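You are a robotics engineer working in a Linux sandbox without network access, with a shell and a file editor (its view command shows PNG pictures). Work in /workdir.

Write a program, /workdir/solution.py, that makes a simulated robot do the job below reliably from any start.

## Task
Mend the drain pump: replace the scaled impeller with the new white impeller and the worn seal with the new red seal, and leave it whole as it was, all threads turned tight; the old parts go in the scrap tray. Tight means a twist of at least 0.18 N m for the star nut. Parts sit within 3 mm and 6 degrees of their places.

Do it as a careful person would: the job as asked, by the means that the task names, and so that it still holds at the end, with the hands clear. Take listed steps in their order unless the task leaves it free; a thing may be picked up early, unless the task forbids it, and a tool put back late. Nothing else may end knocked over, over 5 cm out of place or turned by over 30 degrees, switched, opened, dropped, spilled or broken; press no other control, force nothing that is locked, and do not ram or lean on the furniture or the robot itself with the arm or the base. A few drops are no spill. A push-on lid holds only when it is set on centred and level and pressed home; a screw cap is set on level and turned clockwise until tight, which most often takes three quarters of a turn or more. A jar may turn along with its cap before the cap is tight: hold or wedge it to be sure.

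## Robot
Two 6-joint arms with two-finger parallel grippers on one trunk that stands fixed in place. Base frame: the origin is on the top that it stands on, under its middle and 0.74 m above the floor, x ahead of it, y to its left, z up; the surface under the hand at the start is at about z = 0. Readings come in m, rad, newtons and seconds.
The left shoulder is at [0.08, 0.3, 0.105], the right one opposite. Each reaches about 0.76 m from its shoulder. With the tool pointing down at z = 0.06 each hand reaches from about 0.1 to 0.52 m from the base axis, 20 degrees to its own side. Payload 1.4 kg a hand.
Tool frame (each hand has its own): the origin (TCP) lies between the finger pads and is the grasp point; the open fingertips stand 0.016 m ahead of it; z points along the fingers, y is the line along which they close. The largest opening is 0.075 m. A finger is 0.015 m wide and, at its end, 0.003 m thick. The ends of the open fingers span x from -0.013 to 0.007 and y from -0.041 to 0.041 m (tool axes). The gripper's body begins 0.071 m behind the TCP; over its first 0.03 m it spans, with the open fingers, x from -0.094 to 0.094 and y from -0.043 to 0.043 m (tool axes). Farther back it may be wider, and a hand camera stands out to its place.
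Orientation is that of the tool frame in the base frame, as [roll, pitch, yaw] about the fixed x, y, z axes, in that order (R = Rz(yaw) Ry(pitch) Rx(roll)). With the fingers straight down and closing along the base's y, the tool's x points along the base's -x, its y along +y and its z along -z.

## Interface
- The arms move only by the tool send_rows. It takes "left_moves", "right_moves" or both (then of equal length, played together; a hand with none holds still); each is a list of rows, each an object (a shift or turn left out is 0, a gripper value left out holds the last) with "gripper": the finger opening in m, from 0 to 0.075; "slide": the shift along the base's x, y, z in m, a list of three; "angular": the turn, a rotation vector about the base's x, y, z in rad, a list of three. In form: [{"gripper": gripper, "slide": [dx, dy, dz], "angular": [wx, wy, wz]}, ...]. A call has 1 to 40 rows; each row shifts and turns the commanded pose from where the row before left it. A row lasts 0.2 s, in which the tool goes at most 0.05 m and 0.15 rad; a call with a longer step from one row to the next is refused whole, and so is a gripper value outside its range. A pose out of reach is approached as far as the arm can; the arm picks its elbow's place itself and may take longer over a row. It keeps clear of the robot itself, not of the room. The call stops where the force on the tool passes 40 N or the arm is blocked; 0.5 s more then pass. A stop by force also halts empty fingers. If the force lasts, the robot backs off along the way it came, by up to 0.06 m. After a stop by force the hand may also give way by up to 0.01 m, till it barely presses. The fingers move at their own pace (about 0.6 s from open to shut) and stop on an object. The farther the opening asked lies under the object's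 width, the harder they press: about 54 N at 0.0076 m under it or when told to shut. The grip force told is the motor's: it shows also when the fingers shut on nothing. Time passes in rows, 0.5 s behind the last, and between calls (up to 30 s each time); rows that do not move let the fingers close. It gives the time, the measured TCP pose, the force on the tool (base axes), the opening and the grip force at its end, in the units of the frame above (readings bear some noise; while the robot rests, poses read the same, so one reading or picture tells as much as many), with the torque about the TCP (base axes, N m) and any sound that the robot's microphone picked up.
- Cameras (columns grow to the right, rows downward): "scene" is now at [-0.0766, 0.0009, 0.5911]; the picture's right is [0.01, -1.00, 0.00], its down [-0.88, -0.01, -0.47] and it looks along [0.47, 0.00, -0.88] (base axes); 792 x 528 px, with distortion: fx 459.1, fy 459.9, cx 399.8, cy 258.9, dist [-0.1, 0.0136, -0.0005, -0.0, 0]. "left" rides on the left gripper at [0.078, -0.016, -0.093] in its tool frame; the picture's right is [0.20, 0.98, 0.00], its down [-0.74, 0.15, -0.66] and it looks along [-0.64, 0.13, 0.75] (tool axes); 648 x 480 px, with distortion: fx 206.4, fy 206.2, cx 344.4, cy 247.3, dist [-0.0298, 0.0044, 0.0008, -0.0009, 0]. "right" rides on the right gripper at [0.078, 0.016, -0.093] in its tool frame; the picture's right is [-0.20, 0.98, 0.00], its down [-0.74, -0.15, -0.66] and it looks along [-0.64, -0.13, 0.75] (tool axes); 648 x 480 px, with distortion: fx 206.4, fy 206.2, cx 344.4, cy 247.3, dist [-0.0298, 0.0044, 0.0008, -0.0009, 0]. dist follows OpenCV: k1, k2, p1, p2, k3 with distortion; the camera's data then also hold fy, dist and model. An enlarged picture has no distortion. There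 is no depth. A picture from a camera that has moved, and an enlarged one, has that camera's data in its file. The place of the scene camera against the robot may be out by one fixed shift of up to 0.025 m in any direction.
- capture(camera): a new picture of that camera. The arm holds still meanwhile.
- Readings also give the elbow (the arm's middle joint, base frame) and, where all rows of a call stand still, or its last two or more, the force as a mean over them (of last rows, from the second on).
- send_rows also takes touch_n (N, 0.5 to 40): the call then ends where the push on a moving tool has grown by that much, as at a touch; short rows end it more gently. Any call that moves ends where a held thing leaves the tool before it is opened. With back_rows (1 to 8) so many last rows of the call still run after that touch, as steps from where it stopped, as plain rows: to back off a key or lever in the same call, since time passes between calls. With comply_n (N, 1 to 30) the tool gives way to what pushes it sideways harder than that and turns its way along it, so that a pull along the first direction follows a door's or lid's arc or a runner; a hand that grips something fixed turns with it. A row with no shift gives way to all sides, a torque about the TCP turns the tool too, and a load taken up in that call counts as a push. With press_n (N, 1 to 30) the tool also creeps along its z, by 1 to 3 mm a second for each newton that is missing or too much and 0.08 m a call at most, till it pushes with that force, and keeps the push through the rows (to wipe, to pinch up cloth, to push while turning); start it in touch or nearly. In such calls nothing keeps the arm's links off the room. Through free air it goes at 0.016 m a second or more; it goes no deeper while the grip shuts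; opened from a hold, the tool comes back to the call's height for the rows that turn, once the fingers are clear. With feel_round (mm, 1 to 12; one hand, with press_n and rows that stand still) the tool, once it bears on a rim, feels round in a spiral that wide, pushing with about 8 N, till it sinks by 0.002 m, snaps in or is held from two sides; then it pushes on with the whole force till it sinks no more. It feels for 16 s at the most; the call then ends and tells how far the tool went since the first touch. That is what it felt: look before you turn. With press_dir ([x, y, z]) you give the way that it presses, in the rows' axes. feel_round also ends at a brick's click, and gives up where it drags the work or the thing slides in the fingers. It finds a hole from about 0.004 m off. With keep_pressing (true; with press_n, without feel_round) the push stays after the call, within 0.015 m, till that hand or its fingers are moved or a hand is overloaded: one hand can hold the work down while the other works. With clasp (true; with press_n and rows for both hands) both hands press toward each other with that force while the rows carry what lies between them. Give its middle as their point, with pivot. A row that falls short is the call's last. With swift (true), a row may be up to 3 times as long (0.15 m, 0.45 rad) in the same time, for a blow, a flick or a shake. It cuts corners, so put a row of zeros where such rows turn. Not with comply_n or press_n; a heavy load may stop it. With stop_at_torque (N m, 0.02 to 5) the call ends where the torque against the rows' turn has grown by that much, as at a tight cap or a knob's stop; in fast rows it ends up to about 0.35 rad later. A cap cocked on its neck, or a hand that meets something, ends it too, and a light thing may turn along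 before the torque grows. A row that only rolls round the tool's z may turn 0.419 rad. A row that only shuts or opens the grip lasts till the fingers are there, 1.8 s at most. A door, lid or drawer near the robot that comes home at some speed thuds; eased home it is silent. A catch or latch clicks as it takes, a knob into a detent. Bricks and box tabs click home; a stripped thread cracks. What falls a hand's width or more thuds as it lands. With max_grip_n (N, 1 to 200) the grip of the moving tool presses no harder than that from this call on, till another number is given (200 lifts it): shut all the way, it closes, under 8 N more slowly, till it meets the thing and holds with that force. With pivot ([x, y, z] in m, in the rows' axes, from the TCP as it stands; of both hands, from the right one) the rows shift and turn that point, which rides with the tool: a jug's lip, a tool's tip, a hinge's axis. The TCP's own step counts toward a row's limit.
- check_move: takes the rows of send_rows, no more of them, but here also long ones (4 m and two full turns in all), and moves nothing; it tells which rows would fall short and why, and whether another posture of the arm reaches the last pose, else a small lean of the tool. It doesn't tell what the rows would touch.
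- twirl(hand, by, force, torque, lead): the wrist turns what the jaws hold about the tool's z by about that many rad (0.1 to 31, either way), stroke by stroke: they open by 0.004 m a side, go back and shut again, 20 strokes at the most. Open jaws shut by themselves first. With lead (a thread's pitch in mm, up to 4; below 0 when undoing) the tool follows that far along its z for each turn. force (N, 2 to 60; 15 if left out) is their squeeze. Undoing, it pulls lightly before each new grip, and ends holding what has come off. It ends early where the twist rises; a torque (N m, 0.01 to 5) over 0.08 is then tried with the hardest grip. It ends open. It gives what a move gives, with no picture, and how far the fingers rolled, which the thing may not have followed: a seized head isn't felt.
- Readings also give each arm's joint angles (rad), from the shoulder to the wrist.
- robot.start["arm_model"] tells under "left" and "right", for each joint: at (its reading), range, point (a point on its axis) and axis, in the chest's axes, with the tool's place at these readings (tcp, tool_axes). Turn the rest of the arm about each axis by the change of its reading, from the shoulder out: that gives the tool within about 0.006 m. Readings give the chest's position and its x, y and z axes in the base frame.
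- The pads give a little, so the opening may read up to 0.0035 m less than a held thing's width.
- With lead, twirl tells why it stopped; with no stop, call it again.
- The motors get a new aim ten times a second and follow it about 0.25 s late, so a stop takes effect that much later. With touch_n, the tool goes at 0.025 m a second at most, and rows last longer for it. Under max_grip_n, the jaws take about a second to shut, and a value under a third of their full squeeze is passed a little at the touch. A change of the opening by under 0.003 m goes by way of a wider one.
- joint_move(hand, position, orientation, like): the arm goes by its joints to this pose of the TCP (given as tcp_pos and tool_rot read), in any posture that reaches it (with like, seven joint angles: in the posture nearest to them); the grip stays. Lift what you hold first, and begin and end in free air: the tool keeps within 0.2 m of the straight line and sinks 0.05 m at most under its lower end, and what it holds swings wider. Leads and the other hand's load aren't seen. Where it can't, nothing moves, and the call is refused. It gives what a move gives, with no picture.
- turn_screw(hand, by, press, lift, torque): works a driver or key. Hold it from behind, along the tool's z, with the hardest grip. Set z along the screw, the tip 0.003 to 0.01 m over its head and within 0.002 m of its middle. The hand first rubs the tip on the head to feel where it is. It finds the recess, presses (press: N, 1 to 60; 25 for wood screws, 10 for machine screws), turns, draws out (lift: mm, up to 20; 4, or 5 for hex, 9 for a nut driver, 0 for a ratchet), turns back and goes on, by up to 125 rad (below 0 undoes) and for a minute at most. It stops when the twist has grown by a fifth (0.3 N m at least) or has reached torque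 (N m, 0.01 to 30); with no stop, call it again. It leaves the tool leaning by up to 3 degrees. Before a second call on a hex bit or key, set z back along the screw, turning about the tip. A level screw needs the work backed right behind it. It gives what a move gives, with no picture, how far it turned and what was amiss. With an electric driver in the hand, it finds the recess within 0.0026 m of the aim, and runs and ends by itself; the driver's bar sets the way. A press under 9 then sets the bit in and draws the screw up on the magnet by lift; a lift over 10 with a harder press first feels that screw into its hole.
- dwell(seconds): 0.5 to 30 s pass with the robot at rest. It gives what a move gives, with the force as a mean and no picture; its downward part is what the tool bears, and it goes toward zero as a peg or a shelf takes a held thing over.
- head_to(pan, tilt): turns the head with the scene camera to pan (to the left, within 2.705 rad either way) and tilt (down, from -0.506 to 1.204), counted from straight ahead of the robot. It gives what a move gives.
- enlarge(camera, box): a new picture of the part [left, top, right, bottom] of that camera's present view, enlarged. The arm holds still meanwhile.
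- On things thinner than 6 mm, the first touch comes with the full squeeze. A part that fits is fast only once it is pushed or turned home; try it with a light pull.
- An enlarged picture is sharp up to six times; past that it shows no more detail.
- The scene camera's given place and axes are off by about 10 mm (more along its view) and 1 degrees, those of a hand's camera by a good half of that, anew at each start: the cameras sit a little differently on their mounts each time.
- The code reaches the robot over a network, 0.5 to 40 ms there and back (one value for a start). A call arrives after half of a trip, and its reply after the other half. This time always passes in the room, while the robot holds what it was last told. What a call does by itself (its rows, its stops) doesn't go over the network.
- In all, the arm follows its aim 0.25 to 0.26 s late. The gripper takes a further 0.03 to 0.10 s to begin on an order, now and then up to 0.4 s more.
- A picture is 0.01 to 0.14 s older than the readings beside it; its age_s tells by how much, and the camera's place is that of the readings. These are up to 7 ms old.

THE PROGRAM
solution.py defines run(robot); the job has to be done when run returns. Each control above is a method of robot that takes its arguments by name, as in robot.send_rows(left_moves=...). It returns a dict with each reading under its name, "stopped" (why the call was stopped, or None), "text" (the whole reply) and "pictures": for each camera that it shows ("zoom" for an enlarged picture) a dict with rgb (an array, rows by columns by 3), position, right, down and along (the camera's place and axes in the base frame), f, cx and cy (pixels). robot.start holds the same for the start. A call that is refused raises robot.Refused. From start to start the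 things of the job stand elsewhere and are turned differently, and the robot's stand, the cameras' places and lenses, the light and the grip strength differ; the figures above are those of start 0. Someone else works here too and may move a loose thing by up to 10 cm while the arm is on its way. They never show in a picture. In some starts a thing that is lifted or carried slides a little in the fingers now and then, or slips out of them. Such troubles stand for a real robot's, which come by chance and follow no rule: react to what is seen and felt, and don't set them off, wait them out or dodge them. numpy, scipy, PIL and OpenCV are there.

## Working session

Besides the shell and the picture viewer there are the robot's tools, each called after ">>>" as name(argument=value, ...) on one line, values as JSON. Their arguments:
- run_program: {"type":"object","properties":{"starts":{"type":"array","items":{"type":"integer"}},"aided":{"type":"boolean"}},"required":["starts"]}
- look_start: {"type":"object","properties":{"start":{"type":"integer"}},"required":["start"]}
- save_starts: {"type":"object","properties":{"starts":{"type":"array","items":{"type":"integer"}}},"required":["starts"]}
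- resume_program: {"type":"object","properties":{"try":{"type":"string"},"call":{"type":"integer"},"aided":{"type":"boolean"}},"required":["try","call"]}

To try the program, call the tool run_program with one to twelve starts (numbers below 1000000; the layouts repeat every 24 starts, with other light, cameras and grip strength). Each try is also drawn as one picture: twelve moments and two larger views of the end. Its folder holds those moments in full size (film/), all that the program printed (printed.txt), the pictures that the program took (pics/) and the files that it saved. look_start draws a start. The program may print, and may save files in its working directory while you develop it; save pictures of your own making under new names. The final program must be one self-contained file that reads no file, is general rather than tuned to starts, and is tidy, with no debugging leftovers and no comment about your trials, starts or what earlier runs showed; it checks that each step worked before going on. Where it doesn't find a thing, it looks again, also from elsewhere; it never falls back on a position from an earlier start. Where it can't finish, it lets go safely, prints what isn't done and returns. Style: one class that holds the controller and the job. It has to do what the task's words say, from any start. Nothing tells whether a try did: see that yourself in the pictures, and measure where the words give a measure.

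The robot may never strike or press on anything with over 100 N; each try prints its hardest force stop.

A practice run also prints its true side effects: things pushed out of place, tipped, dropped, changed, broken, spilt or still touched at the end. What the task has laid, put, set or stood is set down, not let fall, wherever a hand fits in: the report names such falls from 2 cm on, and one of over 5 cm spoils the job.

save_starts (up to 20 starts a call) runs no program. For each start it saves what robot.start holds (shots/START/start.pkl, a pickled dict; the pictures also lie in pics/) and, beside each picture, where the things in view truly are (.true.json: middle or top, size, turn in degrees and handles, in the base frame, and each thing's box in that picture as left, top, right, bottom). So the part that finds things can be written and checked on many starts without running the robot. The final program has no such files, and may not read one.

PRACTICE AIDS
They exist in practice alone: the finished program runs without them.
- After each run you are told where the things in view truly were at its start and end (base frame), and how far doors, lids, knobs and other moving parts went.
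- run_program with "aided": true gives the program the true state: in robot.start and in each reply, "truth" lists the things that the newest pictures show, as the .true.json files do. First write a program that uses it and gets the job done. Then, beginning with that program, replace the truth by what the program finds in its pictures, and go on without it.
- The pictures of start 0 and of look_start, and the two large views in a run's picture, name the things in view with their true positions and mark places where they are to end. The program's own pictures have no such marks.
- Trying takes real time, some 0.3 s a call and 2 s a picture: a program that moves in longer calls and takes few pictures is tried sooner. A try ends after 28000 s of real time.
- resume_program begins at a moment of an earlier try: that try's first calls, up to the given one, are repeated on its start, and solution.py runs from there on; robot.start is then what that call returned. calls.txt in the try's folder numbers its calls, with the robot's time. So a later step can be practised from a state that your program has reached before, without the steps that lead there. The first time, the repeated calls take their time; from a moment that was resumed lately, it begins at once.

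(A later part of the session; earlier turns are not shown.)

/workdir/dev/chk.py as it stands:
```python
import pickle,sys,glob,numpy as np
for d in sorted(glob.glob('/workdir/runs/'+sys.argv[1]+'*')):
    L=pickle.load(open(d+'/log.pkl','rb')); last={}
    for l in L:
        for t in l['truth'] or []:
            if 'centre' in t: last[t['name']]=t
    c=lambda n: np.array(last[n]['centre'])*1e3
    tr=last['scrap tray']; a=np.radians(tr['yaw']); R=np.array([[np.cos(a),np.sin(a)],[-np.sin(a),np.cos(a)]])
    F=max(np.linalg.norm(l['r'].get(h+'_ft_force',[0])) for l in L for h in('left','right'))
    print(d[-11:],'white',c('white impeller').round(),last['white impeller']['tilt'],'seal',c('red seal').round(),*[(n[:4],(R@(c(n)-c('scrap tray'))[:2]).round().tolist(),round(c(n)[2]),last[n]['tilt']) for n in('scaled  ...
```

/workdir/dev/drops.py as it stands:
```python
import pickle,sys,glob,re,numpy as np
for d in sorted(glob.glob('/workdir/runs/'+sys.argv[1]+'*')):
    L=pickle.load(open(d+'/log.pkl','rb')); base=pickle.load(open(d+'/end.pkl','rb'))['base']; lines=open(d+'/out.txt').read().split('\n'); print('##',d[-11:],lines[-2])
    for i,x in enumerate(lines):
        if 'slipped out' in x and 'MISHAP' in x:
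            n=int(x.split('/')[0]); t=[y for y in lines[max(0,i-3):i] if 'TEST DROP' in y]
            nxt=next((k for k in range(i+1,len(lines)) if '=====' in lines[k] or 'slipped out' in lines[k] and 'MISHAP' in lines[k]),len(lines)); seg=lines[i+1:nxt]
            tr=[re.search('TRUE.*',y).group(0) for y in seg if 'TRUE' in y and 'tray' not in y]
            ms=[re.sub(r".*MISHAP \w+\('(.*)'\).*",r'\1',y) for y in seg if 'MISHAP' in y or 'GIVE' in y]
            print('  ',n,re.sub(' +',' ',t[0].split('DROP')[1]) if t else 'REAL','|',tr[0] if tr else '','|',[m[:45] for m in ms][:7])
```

>>> run_program(starts=[71,74,75,76,77,80,82,83,84,85], aided=true)

```text
start 71: the program ran to its end; ended at 1404 s after 818 calls; force stops 0; side effects: none; picture: runs/023_start71/film.png
truly, at the start (base frame, m): white impeller middle [0.09, -0.469, 0.027], turned 122.0 degrees; red seal middle [0.243, -0.421, 0.021], turned -128.0 degrees; pump housing middle [0.167, -0.15, 0.091], turned -90.0 degrees; clamp ring middle [0.2, -0.15, 0.097], turned -90.0 degrees; star nut middle [0.243, -0.15, 0.105], turned -90.0 degrees; star nut middle [0.156, -0.1, 0.105], turned -90.0 degrees; star nut middle [0.156, -0.2, 0.105], turned -90.0 degrees; scrap top [0.247, 0.064, 0.004], turned -89.0 degrees; pump leaflet middle [0.482, -0.228, 0.133], turned -91.0 degrees; spares block middle [0.263, -0.396, 0.011], turned -128.0 degrees; scrap tray middle [0.247, 0.064, 0.015], turned -89.0 degrees; bench meter middle [0.49, -0.61, 0.045], turned -90.0 degrees
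truly, at the end (base frame, m): red seal middle [0.185, -0.149, 0.058], turned -70.0 degrees; pump housing middle [0.167, -0.15, 0.091], turned -90.0 degrees; clamp ring middle [0.2, -0.15, 0.097], turned -90.0 degrees; star nut middle [0.243, -0.15, 0.105], turned -40.0 degrees; star nut middle [0.156, -0.1, 0.105], turned -44.0 degrees; star nut middle [0.156, -0.2, 0.105], turned -38.0 degrees; scaled impeller middle [0.25, 0.1, 0.031], turned -71.0 degrees; worn seal middle [0.251, 0.039, 0.007], turned -23.0 degrees; scrap top [0.248, 0.064, 0.004], turned -88.0 degrees; spares block middle [0.263, -0.396, 0.011], turned -128.0 degrees; second bench meter range knob middle [0.363, -0.671, 0.05], turned to 0.0 degrees (shut 0.0, open 180.0); bench meter middle [0.49, -0.61, 0.045], turned -90.0 degrees; pump leaflet middle [0.482, -0.228, 0.133], turned -91.0 degrees
truly, parts that move: second bench meter range knob turns from 0 (shut) to 180 (open) degrees: 0 at the start, 0 to 0 on the way, 0 at the end
Mishap: the housing has slipped out of the fingers.
Mishap: the white impeller has slipped out of the fingers.
Mishap: something is in the way of the housing.
The pump is mended.

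start 74: the program ran to its end; ended at 1671 s after 969 calls; force stops 0; side effects: none; picture: runs/023_start74/film.png
truly, at the start (base frame, m): white impeller middle [0.098, -0.123, 0.027], turned -106.0 degrees; red seal middle [0.29, -0.078, 0.021], turned -67.0 degrees; pump housing middle [0.167, 0.15, 0.091], turned -90.0 degrees; clamp ring middle [0.2, 0.15, 0.097], turned -90.0 degrees; star nut middle [0.243, 0.15, 0.105], turned -90.0 degrees; star nut middle [0.156, 0.2, 0.105], turned -90.0 degrees; star nut middle [0.156, 0.1, 0.105], turned -90.0 degrees; worn seal middle [0.185, 0.15, 0.058], turned -90.0 degrees; scrap top [0.23, 0.477, 0.004], turned -54.0 degrees; second bench meter range knob middle [0.363, -0.371, 0.05], turned to 0.0 degrees (shut 0.0, open 180.0); bench meter middle [0.49, -0.31, 0.045], turned -90.0 degrees; pump leaflet middle [0.488, 0.155, 0.133], turned -83.0 degrees; spares block middle [0.277, -0.048, 0.011], turned -67.0 degrees; notebook middle [0.505, -0.594, 0.007], turned -95.0 degrees; scrap tray middle [0.23, 0.477, 0.015], turned -54.0 degrees
truly, at the end (base frame, m): red seal middle [0.185, 0.15, 0.058], turned 100.0 degrees; pump housing middle [0.167, 0.15, 0.091], turned -90.0 degrees; clamp ring middle [0.199, 0.15, 0.097], turned -90.0 degrees; star nut middle [0.243, 0.15, 0.105], turned -85.0 degrees; star nut middle [0.156, 0.2, 0.105], turned -52.0 degrees; star nut middle [0.156, 0.1, 0.105], turned 3.0 degrees; worn seal middle [0.251, 0.452, 0.007], turned -67.0 degrees; scrap tray middle [0.234, 0.479, 0.015], turned -53.0 degrees; second bench meter range knob middle [0.363, -0.371, 0.05], turned to 0.0 degrees (shut 0.0, open 180.0); door lock middle [0.135,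 -0.745, 0.01], turned -82.0 degrees; notebook middle [0.505, -0.594, 0.007], turned -95.0 degrees; bench meter middle [0.49, -0.31, 0.045], turned -90.0 degrees; brown mailer left inner wall middle [0.097, -0.86, 0.002], turned to 0.0 degrees (shut 90.0, open 0.0); brown mailer left wall top middle [0.097, -0.894, 0.002], turned to 0.0 degrees (shut 90.0, open 0.0)
truly, parts that move: second bench meter range knob turns from 0 (shut) to 180 (open) degrees: 0 at the start, 0 to 0 on the way, 0 at the end; brown mailer left inner wall turns from 90 (shut) to 0 (open) degrees: 0 at the start, 0 to 0 on the way, 0 at the end; brown mailer left wall top turns from 90 (shut) to 0 (open) degrees: 0 at the start, 0 to 0 on the way, 0 at the end
Mishap: the housing has slipped out of the fingers.
Mishap: nothing bears the housing.
Mishap: nothing bears the housing.
Mishap: the left arm was stopped: out of reach.
Mishap: the worn seal has slipped out of the fingers.
Mishap: the scaled impeller has slipped out of the fingers.
Mishap: the white impeller has slipped out of the fingers.
The pump is mended.

start 75: the program ran to its end; ended at 1677 s after 996 calls; force stops 0; side effects: dp old impeller was dropped, not set down; picture: runs/023_start75/film.png
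truly, at the start (base frame, m): white impeller middle [0.313, 0.27, 0.027], turned -107.0 degrees; red seal middle [0.305, -0.081, 0.021], turned -57.0 degrees; pump housing middle [0.167, 0.15, 0.091], turned -90.0 degrees; clamp ring middle [0.2, 0.15, 0.097], turned -90.0 degrees; star nut middle [0.243, 0.15, 0.105], turned -90.0 degrees; star nut middle [0.156, 0.2, 0.105], turned -90.0 degrees; star nut middle [0.156, 0.1, 0.105], turned -90.0 degrees; scrap top [0.133, 0.499, 0.004], turned -63.0 degrees; second bench meter range knob middle [0.363, -0.37, 0.05], turned to 0.0 degrees (shut 0.0, open 180.0); pump leaflet middle [0.486, 0.27, 0.133], turned -92.0 degrees; bench meter middle [0.49, -0.31, 0.045], turned -90.0 degrees; spares block middle [0.288, -0.054, 0.011], turned -57.0 degrees; notebook middle [0.505, -0.594, 0.007], turned -95.0 degrees; scrap tray middle [0.133, 0.499, 0.015], turned -63.0 degrees
truly, at the end (base frame, m): white impeller middle [0.185, 0.149, 0.053], turned -132.0 degrees; red seal middle [0.185, 0.15, 0.058], turned 171.0 degrees; pump housing middle [0.167, 0.15, 0.091], turned -90.0 degrees; clamp ring middle [0.178, 0.163, 0.097], turned 30.0 degrees; star nut middle [0.243, 0.15, 0.105], turned -39.0 degrees; star nut middle [0.156, 0.2, 0.105], turned 58.0 degrees; star nut middle [0.156, 0.1, 0.105], turned 5.0 degrees; scaled impeller middle [0.195, 0.403, 0.017], turned 112.0 degrees; scrap tray middle [0.127, 0.501, 0.015], turned -64.0 degrees; second bench meter range knob middle [0.363, -0.37, 0.05], turned to 0.0 degrees (shut 0.0, open 180.0); door lock middle [0.135, -0.745, 0.01], turned -82.0 degrees; notebook middle [0.505, -0.594, 0.007], turned -95.0 degrees; bench meter middle [0.49, -0.31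, 0.045], turned -90.0 degrees; pump leaflet middle [0.486, 0.27, 0.133], turned -92.0 degrees; brown mailer left inner wall middle [0.097, -0.86, 0.002], turned to 0.0 degrees (shut 90.0, open 0.0)
truly, parts that move: second bench meter range knob turns from 0 (shut) to 180 (open) degrees: 0 at the start, 0 to 0 on the way, 0 at the end; brown mailer left inner wall turns from 90 (shut) to 0 (open) degrees: 0 at the start, 0 to 0 on the way, 0 at the end
Mishap: the clamp ring has slipped out of the fingers.
Mishap: the scaled impeller has slipped out of the fingers.
Mishap: the white impeller has slipped out of the fingers.
Mishap: the red seal has slipped out of the fingers.
Mishap: the housing has slipped out of the fingers.
Mishap: the clamp ring has slipped out of the fingers.
Mishap: the second nut is not where it was.
The pump is mended.

start 76: the program ran to its end; ended at 2607 s after 1154 calls; force stops 0; side effects: none; picture: runs/023_start76/film.png
truly, at the start (base frame, m): white impeller middle [0.289, -0.167, 0.027], turned -168.0 degrees; red seal middle [0.131, -0.517, 0.021], turned -111.0 degrees; pump housing middle [0.167, -0.15, 0.091], turned -90.0 degrees; clamp ring middle [0.2, -0.15, 0.097], turned -90.0 degrees; star nut middle [0.243, -0.15, 0.105], turned -90.0 degrees; star nut middle [0.156, -0.1, 0.105], turned -90.0 degrees; star nut middle [0.156, -0.2, 0.105], turned -90.0 degrees; worn seal middle [0.185, -0.15, 0.058], turned -90.0 degrees; scrap top [0.234, 0.171, 0.004], turned -126.0 degrees; pump leaflet middle [0.505, -0.152, 0.133], turned -91.0 degrees; scrap tray middle [0.234, 0.171, 0.015], turned -126.0 degrees; bench meter middle [0.49, -0.61, 0.045], turned -90.0 degrees; spares block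 middle [0.143, -0.487, 0.011], turned -111.0 degrees; second bench meter range knob middle [0.363, -0.671, 0.05], turned to 0.0 degrees (shut 0.0, open 180.0)
truly, at the end (base frame, m): red seal middle [0.185, -0.15, 0.058], turned -33.0 degrees; pump housing middle [0.166, -0.15, 0.091], turned -90.0 degrees; clamp ring middle [0.2, -0.151, 0.097], turned -90.0 degrees; star nut middle [0.243, -0.15, 0.105], turned 3.0 degrees; star nut middle [0.156, -0.1, 0.105], turned 6.0 degrees; star nut middle [0.156, -0.2, 0.105], turned 86.0 degrees; scaled impeller middle [0.218, 0.151, 0.031], turned -64.0 degrees; worn seal middle [0.253, 0.201, 0.007], turned -153.0 degrees; scrap top [0.237, 0.176, 0.004], turned -126.0 degrees; spares block middle [0.143, -0.487, 0.011], turned -110.0 degrees; second bench meter range knob middle [0.363, -0.671, 0.05], turned to 0.0 degrees (shut 0.0, open 180.0); bench meter middle [0.49, -0.61, 0.045], turned -90.0 degrees; scrap tray middle [0.237, 0.176, 0.015], turned -126.0 degrees
truly, parts that move: second bench meter range knob turns from 0 (shut) to 180 (open) degrees: 0 at the start, 0 to 0 on the way, 0 at the end
Mishap: the white impeller has slipped out of the fingers.
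Mishap: the white impeller has slipped out of the fingers.
Mishap: the fingers missed the white impeller.
Mishap: the housing has slipped out of the fingers.
Mishap: the third nut has slipped out of the fingers.
The pump is mended.

start 77: the program ran to its end; ended at 1798 s after 986 calls; force stops 0; side effects: none; picture: runs/023_start77/film.png
truly, at the start (base frame, m): white impeller middle [0.393, -0.246, 0.027], turned 154.0 degrees; red seal middle [0.156, -0.172, 0.021], turned -123.0 degrees; pump housing middle [0.167, 0.05, 0.091], turned -90.0 degrees; clamp ring middle [0.2, 0.05, 0.097], turned -90.0 degrees; star nut middle [0.243, 0.05, 0.105], turned -90.0 degrees; star nut middle [0.156, 0.1, 0.105], turned -90.0 degrees; star nut middle [0.156, 0.0, 0.105], turned -90.0 degrees; worn seal middle [0.185, 0.05, 0.058], turned -90.0 degrees; scrap top [0.26, 0.36, 0.004], turned -64.0 degrees; bench meter middle [0.49, -0.41, 0.045], turned -90.0 degrees; scrap tray middle [0.26, 0.36, 0.015], turned -64.0 degrees; second bench meter range knob middle [0.363, -0.471, 0.05], turned to 0.0 degrees (shut 0.0, open 180.0); pump leaflet middle [0.503, 0.092, 0.133], turned -94.0 degrees; spares block middle [0.173, -0.145, 0.011], turned -123.0 degrees; notebook middle [0.505, -0.694, 0.007], turned -95.0 degrees
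truly, at the end (base frame, m): red seal middle [0.185, 0.05, 0.058], turned -11.0 degrees; pump housing middle [0.166, 0.05, 0.091], turned -90.0 degrees; clamp ring middle [0.2, 0.05, 0.097], turned -90.0 degrees; star nut middle [0.243, 0.05, 0.105], turned 15.0 degrees; star nut middle [0.156, 0.1, 0.105], turned -6.0 degrees; star nut middle [0.156, 0.0, 0.105], turned 86.0 degrees; scaled impeller middle [0.245, 0.399, 0.031], turned 3.0 degrees; worn seal middle [0.273, 0.338, 0.007], turned -57.0 degrees; scrap top [0.257, 0.366, 0.004], turned -64.0 degrees; second bench meter range knob middle [0.363, -0.471, 0.05], turned to 0.0 degrees (shut 0.0, open 180.0); scrap tray middle [0.257, 0.366, 0.015], turned -64.0 degrees; bench meter middle [0.49, -0.41, 0.045], turned -90.0 degrees; door lock middle [0.135, -0.845, 0.01], turned -82.0 degrees; spares block middle [0.173, -0.146, 0.011], turned -122.0 degrees; notebook middle [0.505, -0.694, 0.007], turned -95.0 degrees
truly, parts that move: second bench meter range knob turns from 0 (shut) to 180 (open) degrees: 0 at the start, 0 to 0 on the way, 0 at the end
Mishap: the housing has slipped out of the fingers.
Mishap: the red seal has slipped out of the fingers.
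Mishap: the housing has slipped out of the fingers.
Mishap: the clamp ring is not where it was.
Mishap: the third nut has slipped out of the fingers.
Mishap: the fingers missed the third nut.
Mishap: the third nut is not on its stud.
The pump is mended.

start 80: the program ran to its end; ended at 1839 s after 1027 calls; force stops 2, the hardest at 55 N; side effects: none; picture: runs/023_start80/film.png
truly, at the start (base frame, m): white impeller middle [0.232, -0.35, 0.027], turned 138.0 degrees; red seal middle [0.148, -0.53, 0.021], turned -64.0 degrees; pump housing middle [0.167, -0.15, 0.091], turned -90.0 degrees; clamp ring middle [0.2, -0.15, 0.097], turned -90.0 degrees; star nut middle [0.243, -0.15, 0.105], turned -90.0 degrees; star nut middle [0.156, -0.1, 0.105], turned -90.0 degrees; star nut middle [0.156, -0.2, 0.105], turned -90.0 degrees; worn seal middle [0.185, -0.15, 0.058], turned -90.0 degrees; scrap top [0.162, 0.104, 0.004], turned -62.0 degrees; pump leaflet middle [0.472, -0.174, 0.133], turned -94.0 degrees; spares block middle [0.134, -0.501, 0.011], turned -64.0 degrees; scrap tray middle [0.162, 0.104, 0.015], turned -62.0 degrees; bench meter middle [0.49, -0.61, 0.045], turned -90.0 degrees; second bench meter range knob middle [0.363, -0.671, 0.05], turned to 0.0 degrees (shut 0.0, open 180.0)
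truly, at the end (base frame, m): red seal middle [0.185, -0.15, 0.058], turned 13.0 degrees; pump housing middle [0.167, -0.15, 0.091], turned -90.0 degrees; clamp ring middle [0.199, -0.15, 0.097], turned -90.0 degrees; star nut middle [0.243, -0.15, 0.105], turned 13.0 degrees; star nut middle [0.156, -0.1, 0.105], turned -35.0 degrees; star nut middle [0.156, -0.2, 0.105], turned -84.0 degrees; scaled impeller middle [0.145, 0.145, 0.02], turned 25.0 degrees; worn seal middle [0.18, 0.082, 0.007], turned -16.0 degrees; scrap top [0.16, 0.104, 0.004], turned -62.0 degrees; spares block middle [0.134, -0.501, 0.011], turned -65.0 degrees; second bench meter range knob middle [0.363, -0.671, 0.05], turned to 0.0 degrees (shut 0.0, open 180.0); bench meter middle [0.491, -0.61, 0.045], turned -90.0 degrees; scrap tray middle [0.16, 0.104, 0.015], turned -62.0 degrees; pump leaflet middle [0.473, -0.174, 0.133], turned -94.0 degrees
truly, parts that move: second bench meter range knob turns from 0 (shut) to 180 (open) degrees: 0 at the start, 0 to 0 on the way, 0 at the end
Mishap: the first nut has slipped out of the fingers.
Mishap: the scaled impeller has slipped out of the fingers.
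Mishap: the white impeller has slipped out of the fingers.
Mishap: the right arm was stopped: stopped in row 3 (right hand): the force on the tool passed its limit at 55 N (the readings are from after the stop); the commanded pose is now the measured one.
Mishap: the right arm was stopped: stopped in row 5 (right hand): the force on the tool passed its limit at 45 N (the readings are from after the stop); the commanded pose is now the measured one.
Mishap: the white impeller is not where it was.
Mishap: the clamp ring has slipped out of the fingers.
Mishap: the first nut has slipped out of the fingers.
Mishap: something is in the way of the first nut.
The pump is mended.

start 82: the program ran to its end; ended at 2959 s after 1157 calls; force stops 0; side effects: none; picture: runs/023_start82/film.png
truly, at the start (base frame, m): white impeller middle [0.081, -0.075, 0.027], turned -155.0 degrees; red seal middle [0.31, -0.295, 0.021], turned -89.0 degrees; pump housing middle [0.167, 0.05, 0.091], turned -90.0 degrees; clamp ring middle [0.2, 0.05, 0.097], turned -90.0 degrees; star nut middle [0.243, 0.05, 0.105], turned -90.0 degrees; star nut middle [0.156, 0.1, 0.105], turned -90.0 degrees; star nut middle [0.156, 0.0, 0.105], turned -90.0 degrees; scrap top [0.212, 0.377, 0.004], turned -93.0 degrees; spares block middle [0.309, -0.263, 0.011], turned -89.0 degrees; bench meter middle [0.49, -0.41, 0.045], turned -90.0 degrees; scrap tray middle [0.212, 0.377, 0.015], turned -93.0 degrees; second bench meter range knob middle [0.363, -0.471, 0.05], turned to 0.0 degrees (shut 0.0, open 180.0); pump leaflet middle [0.419, 0.065, 0.133], turned -86.0 degrees; notebook middle [0.505, -0.694, 0.007], turned -95.0 degrees
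truly, at the end (base frame, m): red seal middle [0.185, 0.05, 0.058], turned -60.0 degrees; pump housing middle [0.166, 0.05, 0.091], turned -90.0 degrees; clamp ring middle [0.177, 0.062, 0.097], turned 30.0 degrees; star nut middle [0.194, -0.09, 0.013], turned -65.0 degrees; star nut middle [0.156, 0.1, 0.105], turned -18.0 degrees; star nut middle [0.156, 0.0, 0.105], turned -60.0 degrees; scaled impeller middle [0.208, 0.336, 0.031], turned 45.0 degrees; worn seal middle [0.213, 0.403, 0.007], turned -156.0 degrees; scrap top [0.21, 0.372, 0.004], turned -94.0 degrees; scrap tray middle [0.21, 0.372, 0.015], turned -94.0 degrees; second bench meter range knob middle [0.363, -0.471, 0.05], turned to 0.0 degrees (shut 0.0, open 180.0); spares block middle [0.309, -0.263, 0.011], turned -89.0 degrees; bench meter middle [0.49, -0.41, 0.045], turned -90.0 degrees; door lock middle [0.135, -0.845, 0.01], turned -82.0 degrees; notebook middle [0.505, -0.694, 0.007], turned -95.0 degrees
truly, parts that move: second bench meter range knob turns from 0 (shut) to 180 (open) degrees: 0 at the start, 0 to 0 on the way, 0 at the end
Mishap: the third nut has slipped out of the fingers.
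Mishap: the housing has slipped out of the fingers.
Mishap: the worn seal has slipped out of the fingers.
Mishap: the red seal has slipped out of the fingers.
Mishap: the clamp ring has slipped out of the fingers.
Mishap: the hand cannot get into place.
Mishap: the first nut has slipped out of the fingers.
Mishap: the fingers missed the first nut.
The pump is mended.

start 83: the program ran to its end; ended at 1418 s after 876 calls; force stops 0; side effects: none; picture: runs/023_start83/film.png
truly, at the start (base frame, m): white impeller middle [0.059, -0.143, 0.027], turned -34.0 degrees; red seal middle [0.24, -0.222, 0.021], turned -97.0 degrees; pump housing middle [0.167, 0.05, 0.091], turned -90.0 degrees; clamp ring middle [0.2, 0.05, 0.097], turned -90.0 degrees; star nut middle [0.243, 0.05, 0.105], turned -90.0 degrees; star nut middle [0.156, 0.1, 0.105], turned -90.0 degrees; star nut middle [0.156, 0.0, 0.105], turned -90.0 degrees; worn seal middle [0.185, 0.05, 0.058], turned -90.0 degrees; scrap top [0.264, 0.251, 0.004], turned -98.0 degrees; bench meter middle [0.49, -0.41, 0.045], turned -90.0 degrees; second bench meter range knob middle [0.363, -0.471, 0.05], turned to 0.0 degrees (shut 0.0, open 180.0); scrap tray middle [0.264, 0.251, 0.015], turned -98.0 degrees; spares block middle [0.244, -0.19, 0.011], turned -97.0 degrees; pump leaflet middle [0.478, 0.051, 0.133], turned -94.0 degrees; notebook middle [0.505, -0.694, 0.007], turned -95.0 degrees
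truly, at the end (base frame, m): red seal middle [0.184, 0.05, 0.058], turned -112.0 degrees; pump housing middle [0.167, 0.05, 0.091], turned -90.0 degrees; clamp ring middle [0.2, 0.05, 0.097], turned -90.0 degrees; star nut middle [0.243, 0.05, 0.105], turned -76.0 degrees; star nut middle [0.156, 0.1, 0.105], turned 6.0 degrees; star nut middle [0.156, 0.0, 0.105], turned -34.0 degrees; scaled impeller middle [0.263, 0.225, 0.031], turned -46.0 degrees; worn seal middle [0.273, 0.285, 0.007], turned -92.0 degrees; scrap top [0.265, 0.258, 0.004], turned -97.0 degrees; second bench meter range knob middle [0.363, -0.471, 0.05], turned to 0.0 degrees (shut 0.0, open 180.0); scrap tray middle [0.265, 0.258, 0.015], turned -97.0 degrees; bench meter middle [0.49, -0.41, 0.045], turned -90.0 degrees; spares block middle [0.244, -0.19, 0.011], turned -98.0 degrees; door lock middle [0.135, -0.845, 0.01], turned -82.0 degrees; notebook middle [0.505, -0.694, 0.007], turned -95.0 degrees
truly, parts that move: second bench meter range knob turns from 0 (shut) to 180 (open) degrees: 0 at the start, 0 to 0 on the way, 0 at the end
Mishap: the worn seal has slipped out of the fingers.
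Mishap: the white impeller has slipped out of the fingers.
Mishap: the red seal has slipped out of the fingers.
Mishap: the housing is not where it was.
The pump is mended.

start 84: the program ran to its end; ended at 3010 s after 743 calls; force stops 0; side effects: dp volute on the floor; picture: runs/023_start84/film.png
truly, at the start (base frame, m): white impeller middle [0.232, -0.255, 0.027], turned -52.0 degrees; red seal middle [0.192, -0.091, 0.021], turned -73.0 degrees; pump housing middle [0.167, 0.15, 0.091], turned -90.0 degrees; clamp ring middle [0.2, 0.15, 0.097], turned -90.0 degrees; star nut middle [0.243, 0.15, 0.105], turned -90.0 degrees; star nut middle [0.156, 0.2, 0.105], turned -90.0 degrees; star nut middle [0.156, 0.1, 0.105], turned -90.0 degrees; worn seal middle [0.185, 0.15, 0.058], turned -90.0 degrees; scrap top [0.185, 0.476, 0.004], turned -57.0 degrees; second bench meter range knob middle [0.363, -0.371, 0.05], turned to 0.0 degrees (shut 0.0, open 180.0); bench meter middle [0.49, -0.31, 0.045], turned -90.0 degrees; pump leaflet middle [0.47, 0.25, 0.133], turned -104.0 degrees; scrap tray middle [0.185, 0.476, 0.015], turned -57.0 degrees; spares block middle [0.182, -0.06, 0.011], turned -73.0 degrees; notebook middle [0.505, -0.594, 0.007], turned -95.0 degrees
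truly, at the end (base frame, m): white impeller middle [0.232, -0.255, 0.027], turned -52.0 degrees; red seal middle [0.192, -0.091, 0.021], turned -73.0 degrees; clamp ring middle [0.319, 0.552, 0.009], turned 76.0 degrees; star nut middle [0.26, 0.009, 0.013], turned -60.0 degrees; star nut middle [0.247, 0.307, 0.013], turned 9.0 degrees; star nut middle [0.309, 0.357, 0.013], turned 158.0 degrees; scaled impeller middle [0.185, 0.15, 0.053], turned -90.0 degrees; worn seal middle [0.185, 0.15, 0.059], turned -90.0 degrees; scrap top [0.185, 0.475, 0.004], turned -57.0 degrees; scrap tray middle [0.185, 0.475, 0.015], turned -57.0 degrees; second bench meter range knob middle [0.363, -0.371, 0.05], turned to 0.0 degrees (shut 0.0, open 180.0); door lock middle [0.135, -0.745, 0.01], turned -82.0 degrees; notebook middle [0.505, -0.594, 0.007], turned -95.0 degrees; bench meter middle [0.49, -0.31, 0.045], turned -90.0 degrees; pump leaflet middle [0.47, 0.25, 0.133], turned -104.0 degrees; brown mailer left inner wall middle [0.097, -0.86, 0.002], turned to 0.0 degrees (shut 90.0, open 0.0)
truly, parts that move: second bench meter range knob turns from 0 (shut) to 180 (open) degrees: 0 at the start, 0 to 0 on the way, 0 at the end; brown mailer left inner wall turns from 90 (shut) to 0 (open) degrees: 0 at the start, 0 to 0 on the way, 0 at the end; brown mailer left wall top turns from 90 (shut) to 0 (open) degrees: 0 at the start, 0 to 0 on the way, 0 at the end
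Mishap: the clamp ring has slipped out of the fingers.
Mishap: the housing has slipped out of the fingers.
Stopped because the job is taking far too long. Not done: take off the housing, scrap the worn seal, scrap the scaled impeller, fit the white impeller, fit the red seal, put back the housing, put back the clamp ring, screw on the first nut, screw on the second nut, screw on the third nut, tighten the first nut, tighten the second nut, tighten the third nut, clear the hands.

start 85: the program ran to its end; ended at 1931 s after 901 calls; force stops 0; side effects: dp old seal was dropped, not set down; picture: runs/023_start85/film.png
truly, at the start (base frame, m): white impeller middle [0.204, -0.233, 0.027], turned 120.0 degrees; red seal middle [0.269, -0.392, 0.021], turned -52.0 degrees; pump housing middle [0.167, -0.05, 0.091], turned -90.0 degrees; clamp ring middle [0.2, -0.05, 0.097], turned -90.0 degrees; star nut middle [0.243, -0.05, 0.105], turned -90.0 degrees; star nut middle [0.156, 0.0, 0.105], turned -90.0 degrees; star nut middle [0.156, -0.1, 0.105], turned -90.0 degrees; scrap top [0.224, 0.197, 0.004], turned -83.0 degrees; spares block middle [0.25, -0.367, 0.011], turned -52.0 degrees; scrap tray middle [0.224, 0.197, 0.015], turned -83.0 degrees; pump leaflet middle [0.467, -0.097, 0.133], turned -83.0 degrees; second bench meter range knob middle [0.363, -0.571, 0.05], turned to 0.0 degrees (shut 0.0, open 180.0); bench meter middle [0.49, -0.51, 0.045], turned -90.0 degrees
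truly, at the end (base frame, m): red seal middle [0.184, -0.05, 0.058], turned -119.0 degrees; pump housing middle [0.167, -0.051, 0.091], turned -90.0 degrees; clamp ring middle [0.2, -0.051, 0.097], turned -90.0 degrees; star nut middle [0.243, -0.05, 0.105], turned 11.0 degrees; star nut middle [0.156, 0.0, 0.105], turned -42.0 degrees; star nut middle [0.277, -0.398, 0.035], turned -100.0 degrees; scaled impeller middle [0.227, 0.225, 0.031], turned -86.0 degrees; worn seal middle [0.231, 0.165, 0.007], turned 178.0 degrees; scrap top [0.228, 0.195, 0.004], turned -83.0 degrees; second bench meter range knob middle [0.363, -0.571, 0.05], turned to 0.0 degrees (shut 0.0, open 180.0); spares block middle [0.25, -0.367, 0.011], turned -52.0 degrees; bench meter middle [0.49, -0.51, 0.045], turned -90.0 degrees; scrap tray middle [0.228, 0.195, 0.015], turned -83.0 degrees
truly, parts that move: second bench meter range knob turns from 0 (shut) to 180 (open) degrees: 0 at the start, 0 to 0 on the way, 0 at the end
Mishap: the third nut has slipped out of the fingers.
Mishap: the worn seal has slipped out of the fingers.
Mishap: the white impeller has slipped out of the fingers.
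The pump is mended.
```

```bash
cd /workdir; python3 dev/chk.py 023; python3 dev/drops.py 023 | cut -c1-230
```

```text
023_start71 white [ 185. -150.   53.] 0 seal [ 185. -149.   58.] ('scal', [-36.0, 3.0], 31, 0) ('worn', [25.0, 2.0], 7, 0) Fmax 13
023_start74 white [184. 150.  53.] 0 seal [185. 150.  58.] ('scal', [-38.0, 1.0], 31, 0) ('worn', [32.0, -3.0], 7, 0) Fmax 14
023_start75 white [185. 149.  53.] 0 seal [185. 150.  58.] ('scal', [118.0, 18.0], 17, 74) ('worn', [31.0, 3.0], 7, 0) Fmax 13
023_start76 white [ 185. -150.   53.] 0 seal [ 185. -150.   58.] ('scal', [31.0, -1.0], 31, 0) ('worn', [-30.0, -2.0], 7, 0) Fmax 19
023_start77 white [185.  50.  53.] 0 seal [185.  50.  58.] ('scal', [-35.0, 4.0], 31, 0) ('worn', [32.0, 2.0], 7, 0) Fmax 30
023_start80 white [ 186. -150.   53.] 0 seal [ 185. -150.   58.] ('scal', [-43.0, 6.0], 20, 74) ('worn', [29.0, 7.0], 7, 0) Fmax 28
023_start82 white [185.  50.  53.] 0 seal [185.  50.  58.] ('scal', [36.0, 1.0], 31, 0) ('worn', [-31.0, 1.0], 7, 180) Fmax 16
023_start83 white [185.  51.  53.] 0 seal [184.  50.  58.] ('scal', [33.0, 2.0], 31, 0) ('worn', [-28.0, 5.0], 7, 0) Fmax 11
023_start84 white [ 232. -255.   27.] 0 seal [192. -91.  21.] ('scal', [273.0, -177.0], 53, 0) ('worn', [273.0, -177.0], 59, 0) Fmax 13
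023_start85 white [185. -50.  53.] 0 seal [184. -50.  58.] ('scal', [-30.0, 3.0], 31, 0) ('worn', [30.0, -1.0], 7, 0) Fmax 14
## 023_start71 818/1404 END real 2308
   239  housing 18 31 [ 259.5 -364.8 185. ] | TRUE [199, -322, 19] yaw -138.0 tilt 107 | []
   340  white impeller 3 39 [ 88.7 -468.7 166.2] | TRUE [95, -519, 17] yaw 156.0 tilt 74 | []
## 023_start74 969/1671 END real 2712
   242  housing 15 36 [ 273.4 266.1 185. ] | TRUE [149, 308, 19] yaw 127.0 tilt 107 | ['nothing bears the housing', 'nothing bears the housing', 'the left arm was stopped: out of reach']
   347  worn seal 1 21 [ 183.9 150. 126.2] | TRUE [193, 149, 63] yaw -95.0 tilt 40 | []
   399  scaled impeller 20 26 [ 215.3 441.4 185. ] | TRUE [214, 425, 31] yaw -3.0 tilt 37 | []
   448  white impeller 7 20 [147.1 -29.4 185. ] | TRUE [151, -42, 17] yaw -77.0 tilt 74 | []
## 023_start75 996/1677 END real 2785
   218  clamp ring 18 34 [ 259.4 365.1 185. ] | TRUE [233, 390, 9] yaw 14.0 tilt 0 | []
   310  scaled impeller 19 29 [ 200.5 456.2 185. ] | TRUE [195, 403, 17] yaw 112.0 tilt 74 | []
   356  white impeller 8 17 [ 250.2 211.2 185. ] | TRUE [312, 100, 17] yaw 122.0 tilt 74 | []
   479  red seal 34 36 [ 183.9 150.7 106.9] | TRUE [187, 159, 63] yaw 76.0 tilt 37 | []
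   569  housing 1 15 [ 237.2 297.3 124.6] | TRUE [219, 294, 31] yaw -90.0 tilt 0 | []
   628  clamp ring 30 39 [ 269.5 299. 185. ] | TRUE [263, 313, 9] yaw 30.0 tilt 0 | []
## 023_start76 1154/2607 END real 3880
   334  white impeller 12 19 [ 208.9 -151.9 185. ] | TRUE [220, -145, 70] yaw -129.0 tilt 1 | []
   361 REAL | TRUE [233, -126, 66] yaw 141.0 tilt 30 | ['the fingers missed the white impeller']
   524  housing 10 24 [ 263.4 -352.5 185. ] | TRUE [373, -301, 19] yaw 37.0 tilt 107 | []
   830 REAL | TRUE [243, -150, 105] yaw 17.0 tilt 0 | []
## 023_start77 986/1798 END real 2826
   248 REAL | TRUE [166, 50, 92] yaw -90.0 tilt 0 | []
   394  red seal 4 34 [ 153.1 -171.1 164.5] | TRUE [147, -168, 20] yaw -117.0 tilt 24 | []
   482  housing 7 20 [ 288.3 100.7 185. ] | TRUE [362, 73, 31] yaw -139.0 tilt 0 | []
   743  third nut 12 22 [ 236.8 109. 185. ] | TRUE [243, 50, 105] yaw 35.0 tilt 0 | ['the fingers missed the third nut', 'the third nut is not on its stud']
## 023_start80 1027/1839 END real 2796
   72  first nut 7 28 [ 259.9 -236.9 185. ] | TRUE [327, -272, 13] yaw 83.0 tilt 90 | []
   302  scaled impeller 6 29 [ 179.2 -101.7 185. ] | TRUE [325, -68, 17] yaw -57.0 tilt 74 | []
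   364  white impeller 0 24 [ 231. -349.3 111. ] | TRUE [174, -308, 17] yaw -16.0 tilt 74 | ['the right arm was stopped: stopped in row 3 (', 'the right arm was stopped: stopped in row 5 (', 'the white impeller is not where it was
   611  clamp ring 11 38 [ 110.6 -503.8 185. ] | TRUE [87, -511, 16] yaw 151.0 tilt 11 | []
   698  first nut 3 33 [ 294.4 -426. 128.1] | TRUE [237, -472, 13] yaw -168.0 tilt 0 | ['something is in the way of the first nut']
## 023_start82 1157/2959 END real 4398
   197  third nut 19 22 [187.6 -88.1 128.3] | TRUE [217, -270, 13] yaw 160.0 tilt 90 | []
   304  housing 10 18 [169. -53.7 185. ] | TRUE [236, -201, 19] yaw -43.0 tilt 107 | []
   353  worn seal 12 23 [ 255.3 223.7 185. ] | TRUE [259, 246, 3] yaw 76.0 tilt 180 | []
   479  red seal 17 31 [213.8 -31.3 185. ] | TRUE [205, -10, 15] yaw -125.0 tilt 180 | []
   586  clamp ring 0 39 [ 100.1 514.3 76.3] | TRUE [93, 521, 9] yaw 53.0 tilt 0 | ['the hand cannot get into place']
   710  first nut 22 25 [ 239.8 51.3 168.8] | TRUE [278, 6, 13] yaw -18.0 tilt 90 | ['the fingers missed the first nut']
## 023_start83 876/1418 END real 2192
   267  worn seal 1 19 [ 185.9 51.4 126.5] | TRUE [186, 50, 59] yaw -90.0 tilt 0 | []
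   333  white impeller 23 28 [ 185.1 50.9 185. ] | TRUE [146, -64, 17] yaw 81.0 tilt 74 | []
   479  red seal 1 24 [ 231.4 -224.1 100.7] | TRUE [239, -221, 21] yaw -98.0 tilt 0 | []
## 023_start84 743/3010 END real 4470
   222  clamp ring 26 35 [ 325.5 511.1 185. ] | TRUE [308, 507, 9] yaw 38.0 tilt 0 | []
   267  housing 22 31 [ 91.1 511. 185. ] | TRUE [496, 511, -721] yaw 80.0 tilt 107 | ['740/3006 GIVE UP the job is taking far too lo']
## 023_start85 901/1931 END real 2917
   199  third nut 23 35 [ 245.6 -397.1 185. ] | TRUE [277, -398, 35] yaw -100.0 tilt 90 | []
   414  worn seal 20 24 [ 224.6 162. 185. ] | TRUE [223, 169, 7] yaw -166.0 tilt 0 | []
   492  white impeller 0 26 [ 201.8 -233.5 110. ] | TRUE [151, -156, 17] yaw -158.0 tilt 74 | []
```

```bash
cd /workdir; f=runs/023_start82/out.txt; n=$(grep -n "screw on the first nut" $f | head -1 | cut -d: -f1); sed -n "$n,\$p" $f | grep -v "pump q0.[789]" | cut -c1-200 | head -90
```

```text
697/1364 ===== screw on the first nut
698/1364 plan first nut left -2.0 [ 0.   0.  -1.2] (0, 18, 25.2, 40)
700/1374 relocate first nut 0.8328331 [-1.9 -2.9 -5.5] TRUE [209, 222, 13] yaw -76.0 tilt 0
702/1377 standing q0.90 [ 0.2  1.7  5.3  0.4  0.2 -1. ] 
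704/1379 standing q0.89 [ 0.3  0.9  0.2  0.1  0.3  0.2] 
707/1383 held q0.92 moved [-0.2 -0.9 -0.2 -0.1  0.2 -0.3]
708/1383 TEST DROP first nut 22 25 [ 239.8   51.3  168.8]
710/1392 MISHAP LookupError('the first nut has slipped out of the fingers') 
715/1398 fallen on seat 0.31 (np.float64(3.771534545951797), np.float64(-5.693820662615792), np.float64(0.0803995886785519)) TRUE [278, 6, 13] yaw -18.0 tilt 90
721/1418 inspect first nut [ 419.1 -158.9   14. ] [np.float64(0.0)] 0.45 TRUE [278, 6, 13] yaw -18.0 tilt 90
725/1450 inspect first nut [ 184.4   49.7   80. ] (40, 52, 64, 76, 88) 0.45 TRUE [278, 6, 13] yaw -18.0 tilt 90
729/1462 inspect first nut [ 243.1   50.    20. ] (0, 12) 0.51422083 [ 218.7   26.7   26.5] 23.89 TRUE [278, 6, 13] yaw -18.0 tilt 90
733/1481 inspect first nut [ 316.7 -219.6   14. ] [np.float64(0.0)] 0.51422083 [ 218.7   26.7   26.5] 23.89 TRUE [278, 6, 13] yaw -18.0 tilt 90
739/1518 inspect first nut [ 278.7   15.9   14. ] [np.float64(0.0)] 0.7942372 [ 278.1    5.7   13.3] 90.78 TRUE [278, 6, 13] yaw -18.0 tilt 90
741/1554 plan first nut left -176.9 [ 0.2 -0.1 -0.9] (0, 4.5, 14.8, 26)
744/1565 standing q0.80 [-0.1 -0.7  2.  -1.4 -0.5  2.3] TRUE [278, 6, 13] yaw -18.0 tilt 90
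746/1568 standing q0.75 [ 0.8 -0.1 -1.2 -0.3 -0.2 -0.5] TRUE [278, 6, 13] yaw -18.0 tilt 90
748/1570 standing q0.86 [-0.3 -0.7  0.4 -0.4  0.2 -0.5] TRUE [278, 6, 13] yaw -18.0 tilt 90
750/1573 MISHAP LookupError('the fingers missed the first nut') 
753/1577 plan first nut left -185.7 [ 0.2  0.1 -0.9] (0, 4.5, 14.8, 26)
755/1583 standing q0.34 [-2.5 -1.  10.   5.2 -2.9 41.9] TRUE [290, 34, 13] yaw 65.0 tilt 90
760/1595 inspect first nut [ 286.9   37.8   14. ] [np.float64(0.0)] 0.68 [ 291.3   35.2   11.9] 87.87 TRUE [290, 34, 13] yaw 65.0 tilt 90
761/1595 plan first nut left -356.2 [ 0.2  0.1  0.4] (0, 4.5, 14.8, 26)
763/1633 standing q0.86 [-0.4 -1.4  2.8 -0.3  1.9 -0.9] TRUE [290, 34, 13] yaw 65.0 tilt 90
765/1635 standing q0.80 [ 0.2  1.2 -0.   0.2 -0.1  0.1] TRUE [290, 34, 13] yaw 65.0 tilt 90
767/1637 standing q0.79 [ 0.6 -0.3 -0.5 -0.6  0.1 -0.7] TRUE [290, 34, 13] yaw 65.0 tilt 90
771/1642 held q0.81 moved [-0.3 -0.3  0.6 -0.2  0.1  0.9]
772/1642 park first nut [188. -88.   0.] [ 0.4  0.1 -1.4]
774/1653 held q0.85 moved [ 0.4 -0.3  0.3 -0.1  0.2  7.3]
775/1653 place taken 0 119
782/1660 set down first nut [188.  -88.3   2.9] lag 5.9 [0.7, -1.9, 2.0]
786/1663 standing q0.42 [-1.4 -3.2  6.5  1.1 -0.2  0.4] TRUE [194, -90, 13] yaw -65.0 tilt 90
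788/1665 standing q0.46 [-3.2 -2.6  6.3  6.8  0.9 12.9] TRUE [194, -90, 13] yaw -65.0 tilt 90
795/1690 inspect first nut [196.4 -85.8  14. ] [np.float64(0.0)] 0.47 [193.1 -90.1  13.2] 90.91 TRUE [194, -90, 13] yaw -65.0 tilt 90
799/1727 inspect first nut [ 184.4   49.7   80. ] (40, 52, 64, 76, 88) 0.47 [193.1 -90.1  13.2] 90.91 TRUE [194, -90, 13] yaw -65.0 tilt 90
803/1738 inspect first nut [185.2 -89.8  20. ] (0, 12) 0.49 [193.6 -90.3  13.8] 90.71 TRUE [194, -90, 13] yaw -65.0 tilt 90
807/1776 inspect first nut [ 326.9 -205.1   14. ] [np.float64(0.0)] 0.49 [ 308.5 -225.    14.6] 19.62 TRUE [194, -90, 13] yaw -65.0 tilt 90
813/1813 inspect first nut [ 324.2 -297.8   14. ] [np.float64(0.0)] 0.49 [ 308.5 -225.    14.6] 19.62 TRUE [194, -90, 13] yaw -65.0 tilt 90
817/1837 inspect first nut [105.  -37.5  26.5] [np.float64(12.5)] 0.49 [ 308.5 -225.    14.6] 19.62 TRUE [194, -90, 13] yaw -65.0 tilt 90
823/1860 inspect first nut [ 331.1 -227.9   14. ] [np.float64(0.0)] 0.53 [ 309.7 -224.9   16.2] 16.58 TRUE [194, -90, 13] yaw -65.0 tilt 90
827/1890 inspect first nut [ 202.8    5.9   26.5] [np.float64(12.5)] 0.63 [ 221.6   27.2   27.5] 22.15 TRUE [194, -90, 13] yaw -65.0 tilt 90
829/1913 plan first nut left -88.9 [ 0.3  0.2 -0. ] (0, 18, 25.2, 40)
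831/1922 standing q0.00 [-0. -0.  0. -0.  0. -0.] TRUE [194, -90, 13] yaw -65.0 tilt 90
837/1943 inspect first nut [195.4 -85.6  14. ] [np.float64(0.0)] 0.47 [193.5 -90.2  13.2] 90.76 TRUE [194, -90, 13] yaw -65.0 tilt 90
841/1981 inspect first nut [ 184.4   49.7   80. ] (40, 52, 64, 76, 88) 0.47 [193.5 -90.2  13.2] 90.76 TRUE [194, -90, 13] yaw -65.0 tilt 90
845/1993 inspect first nut [ 221.6   27.2   20. ] (0, 12) 0.51 [ 200.8   26.7   32.2] 117.85 TRUE [194, -90, 13] yaw -65.0 tilt 90
849/2010 inspect first nut [247.  -18.1  26.5] [np.float64(12.5)] 0.51 [ 200.8   26.7   32.2] 117.85 TRUE [194, -90, 13] yaw -65.0 tilt 90
856/2043 inspect first nut [  59.5  201.1   14. ] [np.float64(0.0)] 0.51 [ 200.8   26.7   32.2] 117.85 TRUE [194, -90, 13] yaw -65.0 tilt 90
861/2076 inspect first nut [ 324.1 -218.4   14. ] [np.float64(0.0)] 0.51 [ 200.8   26.7   32.2] 117.85 TRUE [194, -90, 13] yaw -65.0 tilt 90
867/2111 inspect first nut [ 199.     5.7   26.5] [np.float64(12.5)] 0.58 [ 196.8   27.1   30. ] 116.95 TRUE [194, -90, 13] yaw -65.0 tilt 90
872/2141 inspect first nut [ 255.6  107.5   26.5] [np.float64(12.5)] 0.58 [ 196.8   27.1   30. ] 116.95 TRUE [194, -90, 13] yaw -65.0 tilt 90
879/2176 inspect first nut [100.3 -34.   26.5] [np.float64(12.5)] 0.58 [ 196.8   27.1   30. ] 116.95 TRUE [194, -90, 13] yaw -65.0 tilt 90
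884/2202 inspect first nut [ 486.1  257.6   14. ] [np.float64(0.0)] 0.58 [ 196.8   27.1   30. ] 116.95 TRUE [194, -90, 13] yaw -65.0 tilt 90
891/2234 inspect first nut [250.6 -42.8  26.5] [np.float64(12.5)] 0.58 [ 196.8   27.1   30. ] 116.95 TRUE [194, -90, 13] yaw -65.0 tilt 90
895/2253 inspect first nut [ 326.5 -242.4   14. ] [np.float64(0.0)] 0.58 [ 196.8   27.1   30. ] 116.95 TRUE [194, -90, 13] yaw -65.0 tilt 90
901/2288 inspect first nut [ 324.7 -315.6   14. ] [np.float64(0.0)] 0.58 [ 196.8   27.1   30. ] 116.95 TRUE [194, -90, 13] yaw -65.0 tilt 90
905/2310 inspect first nut [ 426.7 -300.5   14. ] [np.float64(0.0)] 0.58 [ 196.8   27.1   30. ] 116.95 TRUE [194, -90, 13] yaw -65.0 tilt 90
911/2335 inspect first nut [ -34.8 -585.5   14. ] [np.float64(0.0)] 0.58 [ 196.8   27.1   30. ] 116.95 TRUE [194, -90, 13] yaw -65.0 tilt 90
915/2353 inspect first nut [ -34.8 -589.3   14. ] [np.float64(0.0)] 0.58 [ 196.8   27.1   30. ] 116.95 TRUE [194, -90, 13] yaw -65.0 tilt 90
922/2382 inspect first nut [ 194.5   86.5   26.5] [np.float64(12.5)] 0.58 [ 196.8   27.1   30. ] 116.95 TRUE [194, -90, 13] yaw -65.0 tilt 90
927/2408 inspect first nut [ 425.6 -167.4   14. ] [np.float64(0.0)] 0.58 [ 196.8   27.1   30. ] 116.95 TRUE [194, -90, 13] yaw -65.0 tilt 90
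935/2453 inspect first nut [ 322.9 -192.    14. ] [np.float64(0.0)] 0.58 [ 196.8   27.1   30. ] 116.95 TRUE [194, -90, 13] yaw -65.0 tilt 90
939/2478 inspect first nut [ 402.4 -157.9   14. ] [np.float64(0.0)] 0.58 [ 196.8   27.1   30. ] 116.95 TRUE [194, -90, 13] yaw -65.0 tilt 90
946/2518 inspect first nut [ 243.1  128.7   26.5] [np.float64(12.5)] 0.58 [ 196.8   27.1   30. ] 116.95 TRUE [194, -90, 13] yaw -65.0 tilt 90
950/2538 inspect first nut [145.4 -34.2  14. ] [np.float64(0.0)] 0.58 [ 196.8   27.1   30. ] 116.95 TRUE [194, -90, 13] yaw -65.0 tilt 90
957/2563 inspect first nut [ 469.9 -197.2   14. ] [np.float64(0.0)] 0.58 [ 196.8   27.1   30. ] 116.95 TRUE [194, -90, 13] yaw -65.0 tilt 90
961/2575 inspect first nut [564.5 -45.8  14. ] [np.float64(0.0)] 0.58 [ 196.8   27.1   30. ] 116.95 TRUE [194, -90, 13] yaw -65.0 tilt 90
968/2597 inspect first nut [ 344.1  383.    14. ] [np.float64(0.0)] 0.58 [ 196.8   27.1   30. ] 116.95 TRUE [194, -90, 13] yaw -65.0 tilt 90
972/2616 inspect first nut [ 355.5  458.7   14. ] [np.float64(0.0)] 0.58 [ 196.8   27.1   30. ] 116.95 TRUE [194, -90, 13] yaw -65.0 tilt 90
978/2639 inspect first nut [ 143.6  445.3   14. ] [np.float64(0.0)] 0.58 [ 196.8   27.1   30. ] 116.95 TRUE [194, -90, 13] yaw -65.0 tilt 90
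982/2668 inspect first nut [-34.3 661.   14. ] [np.float64(0.0)] 0.58 [ 196.8   27.1   30. ] 116.95 TRUE [194, -90, 13] yaw -65.0 tilt 90
982/2668 FATAL the first nut is out of reach TRUE [194, -90, 13] yaw -65.0 tilt 90
984/2687 ===== screw on the second nut
985/2687 plan second nut left -1.0 [ 0.  0. -0.] (0, 18, 25.2, 40)
987/2694 relocate second nut 0.8965284 [-0.9  7.7 -4.8] TRUE [355, 371, 13] yaw 68.0 tilt 0
989/2697 standing q0.74 [-2.1  0.8  3.9  0.2  0.1 -1.6] 
991/2698 standing q0.88 [-0.2  0.1  0.1  0.3 -0.2  0.3] 
995/2703 held q0.82 moved [ 0.3  0.1 -0.1  0.6 -0.3  0.6]
999/2709 held q0.76 moved [-0.2  0.1  0.1 -0.  -0.2 51.1]
999/2709 line up 14.5 [-1.6 -1.3 23.1  0.2 -0.6 -0. ]
1002/2710 held q0.76 moved [ 0.  -0.   0.   0.1 -0.3  0.8]
1002/2710 line up 14.5 [ 1.   0.1 13.1  0.6 -0.9 -0. ]
1005/2712 held q0.81 moved [ 0.  -0.  -0.  -0.  -0.2 -0.1]
1005/2712 line up 14.5 [ 0.2 -0.8 15.  -0.1 -0.2 -0. ]
1014/2717 held q0.66 moved [ 0.2  0.1 -0.2  0.3 -0.   0.4]
1014/2717 inserted second nut aside 0.5 above 6.7 askew 0.2 [0.0, -1.5, 3.9]
1025/2742 nut q0.76 aside 0.3 above 4.8 askew 0.5 TRUE [156, 100, 109] yaw 133.0 tilt 0
1037/2766 nut q0.73 aside 0.4 above 3.2 askew 0.1 TRUE [156, 100, 107] yaw 170.0 tilt 0
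1049/2791 nut q0.81 aside 0.4 above 1.6 askew 0.3 TRUE [156, 100, 105] yaw -142.0 tilt 0
1055/2803 short stopped in row 2 (left hand): the torque grew by the amount asked; the commanded pose is now the measured one stopped in row 2 (left hand): the torque grew by the amount asked; the com
```

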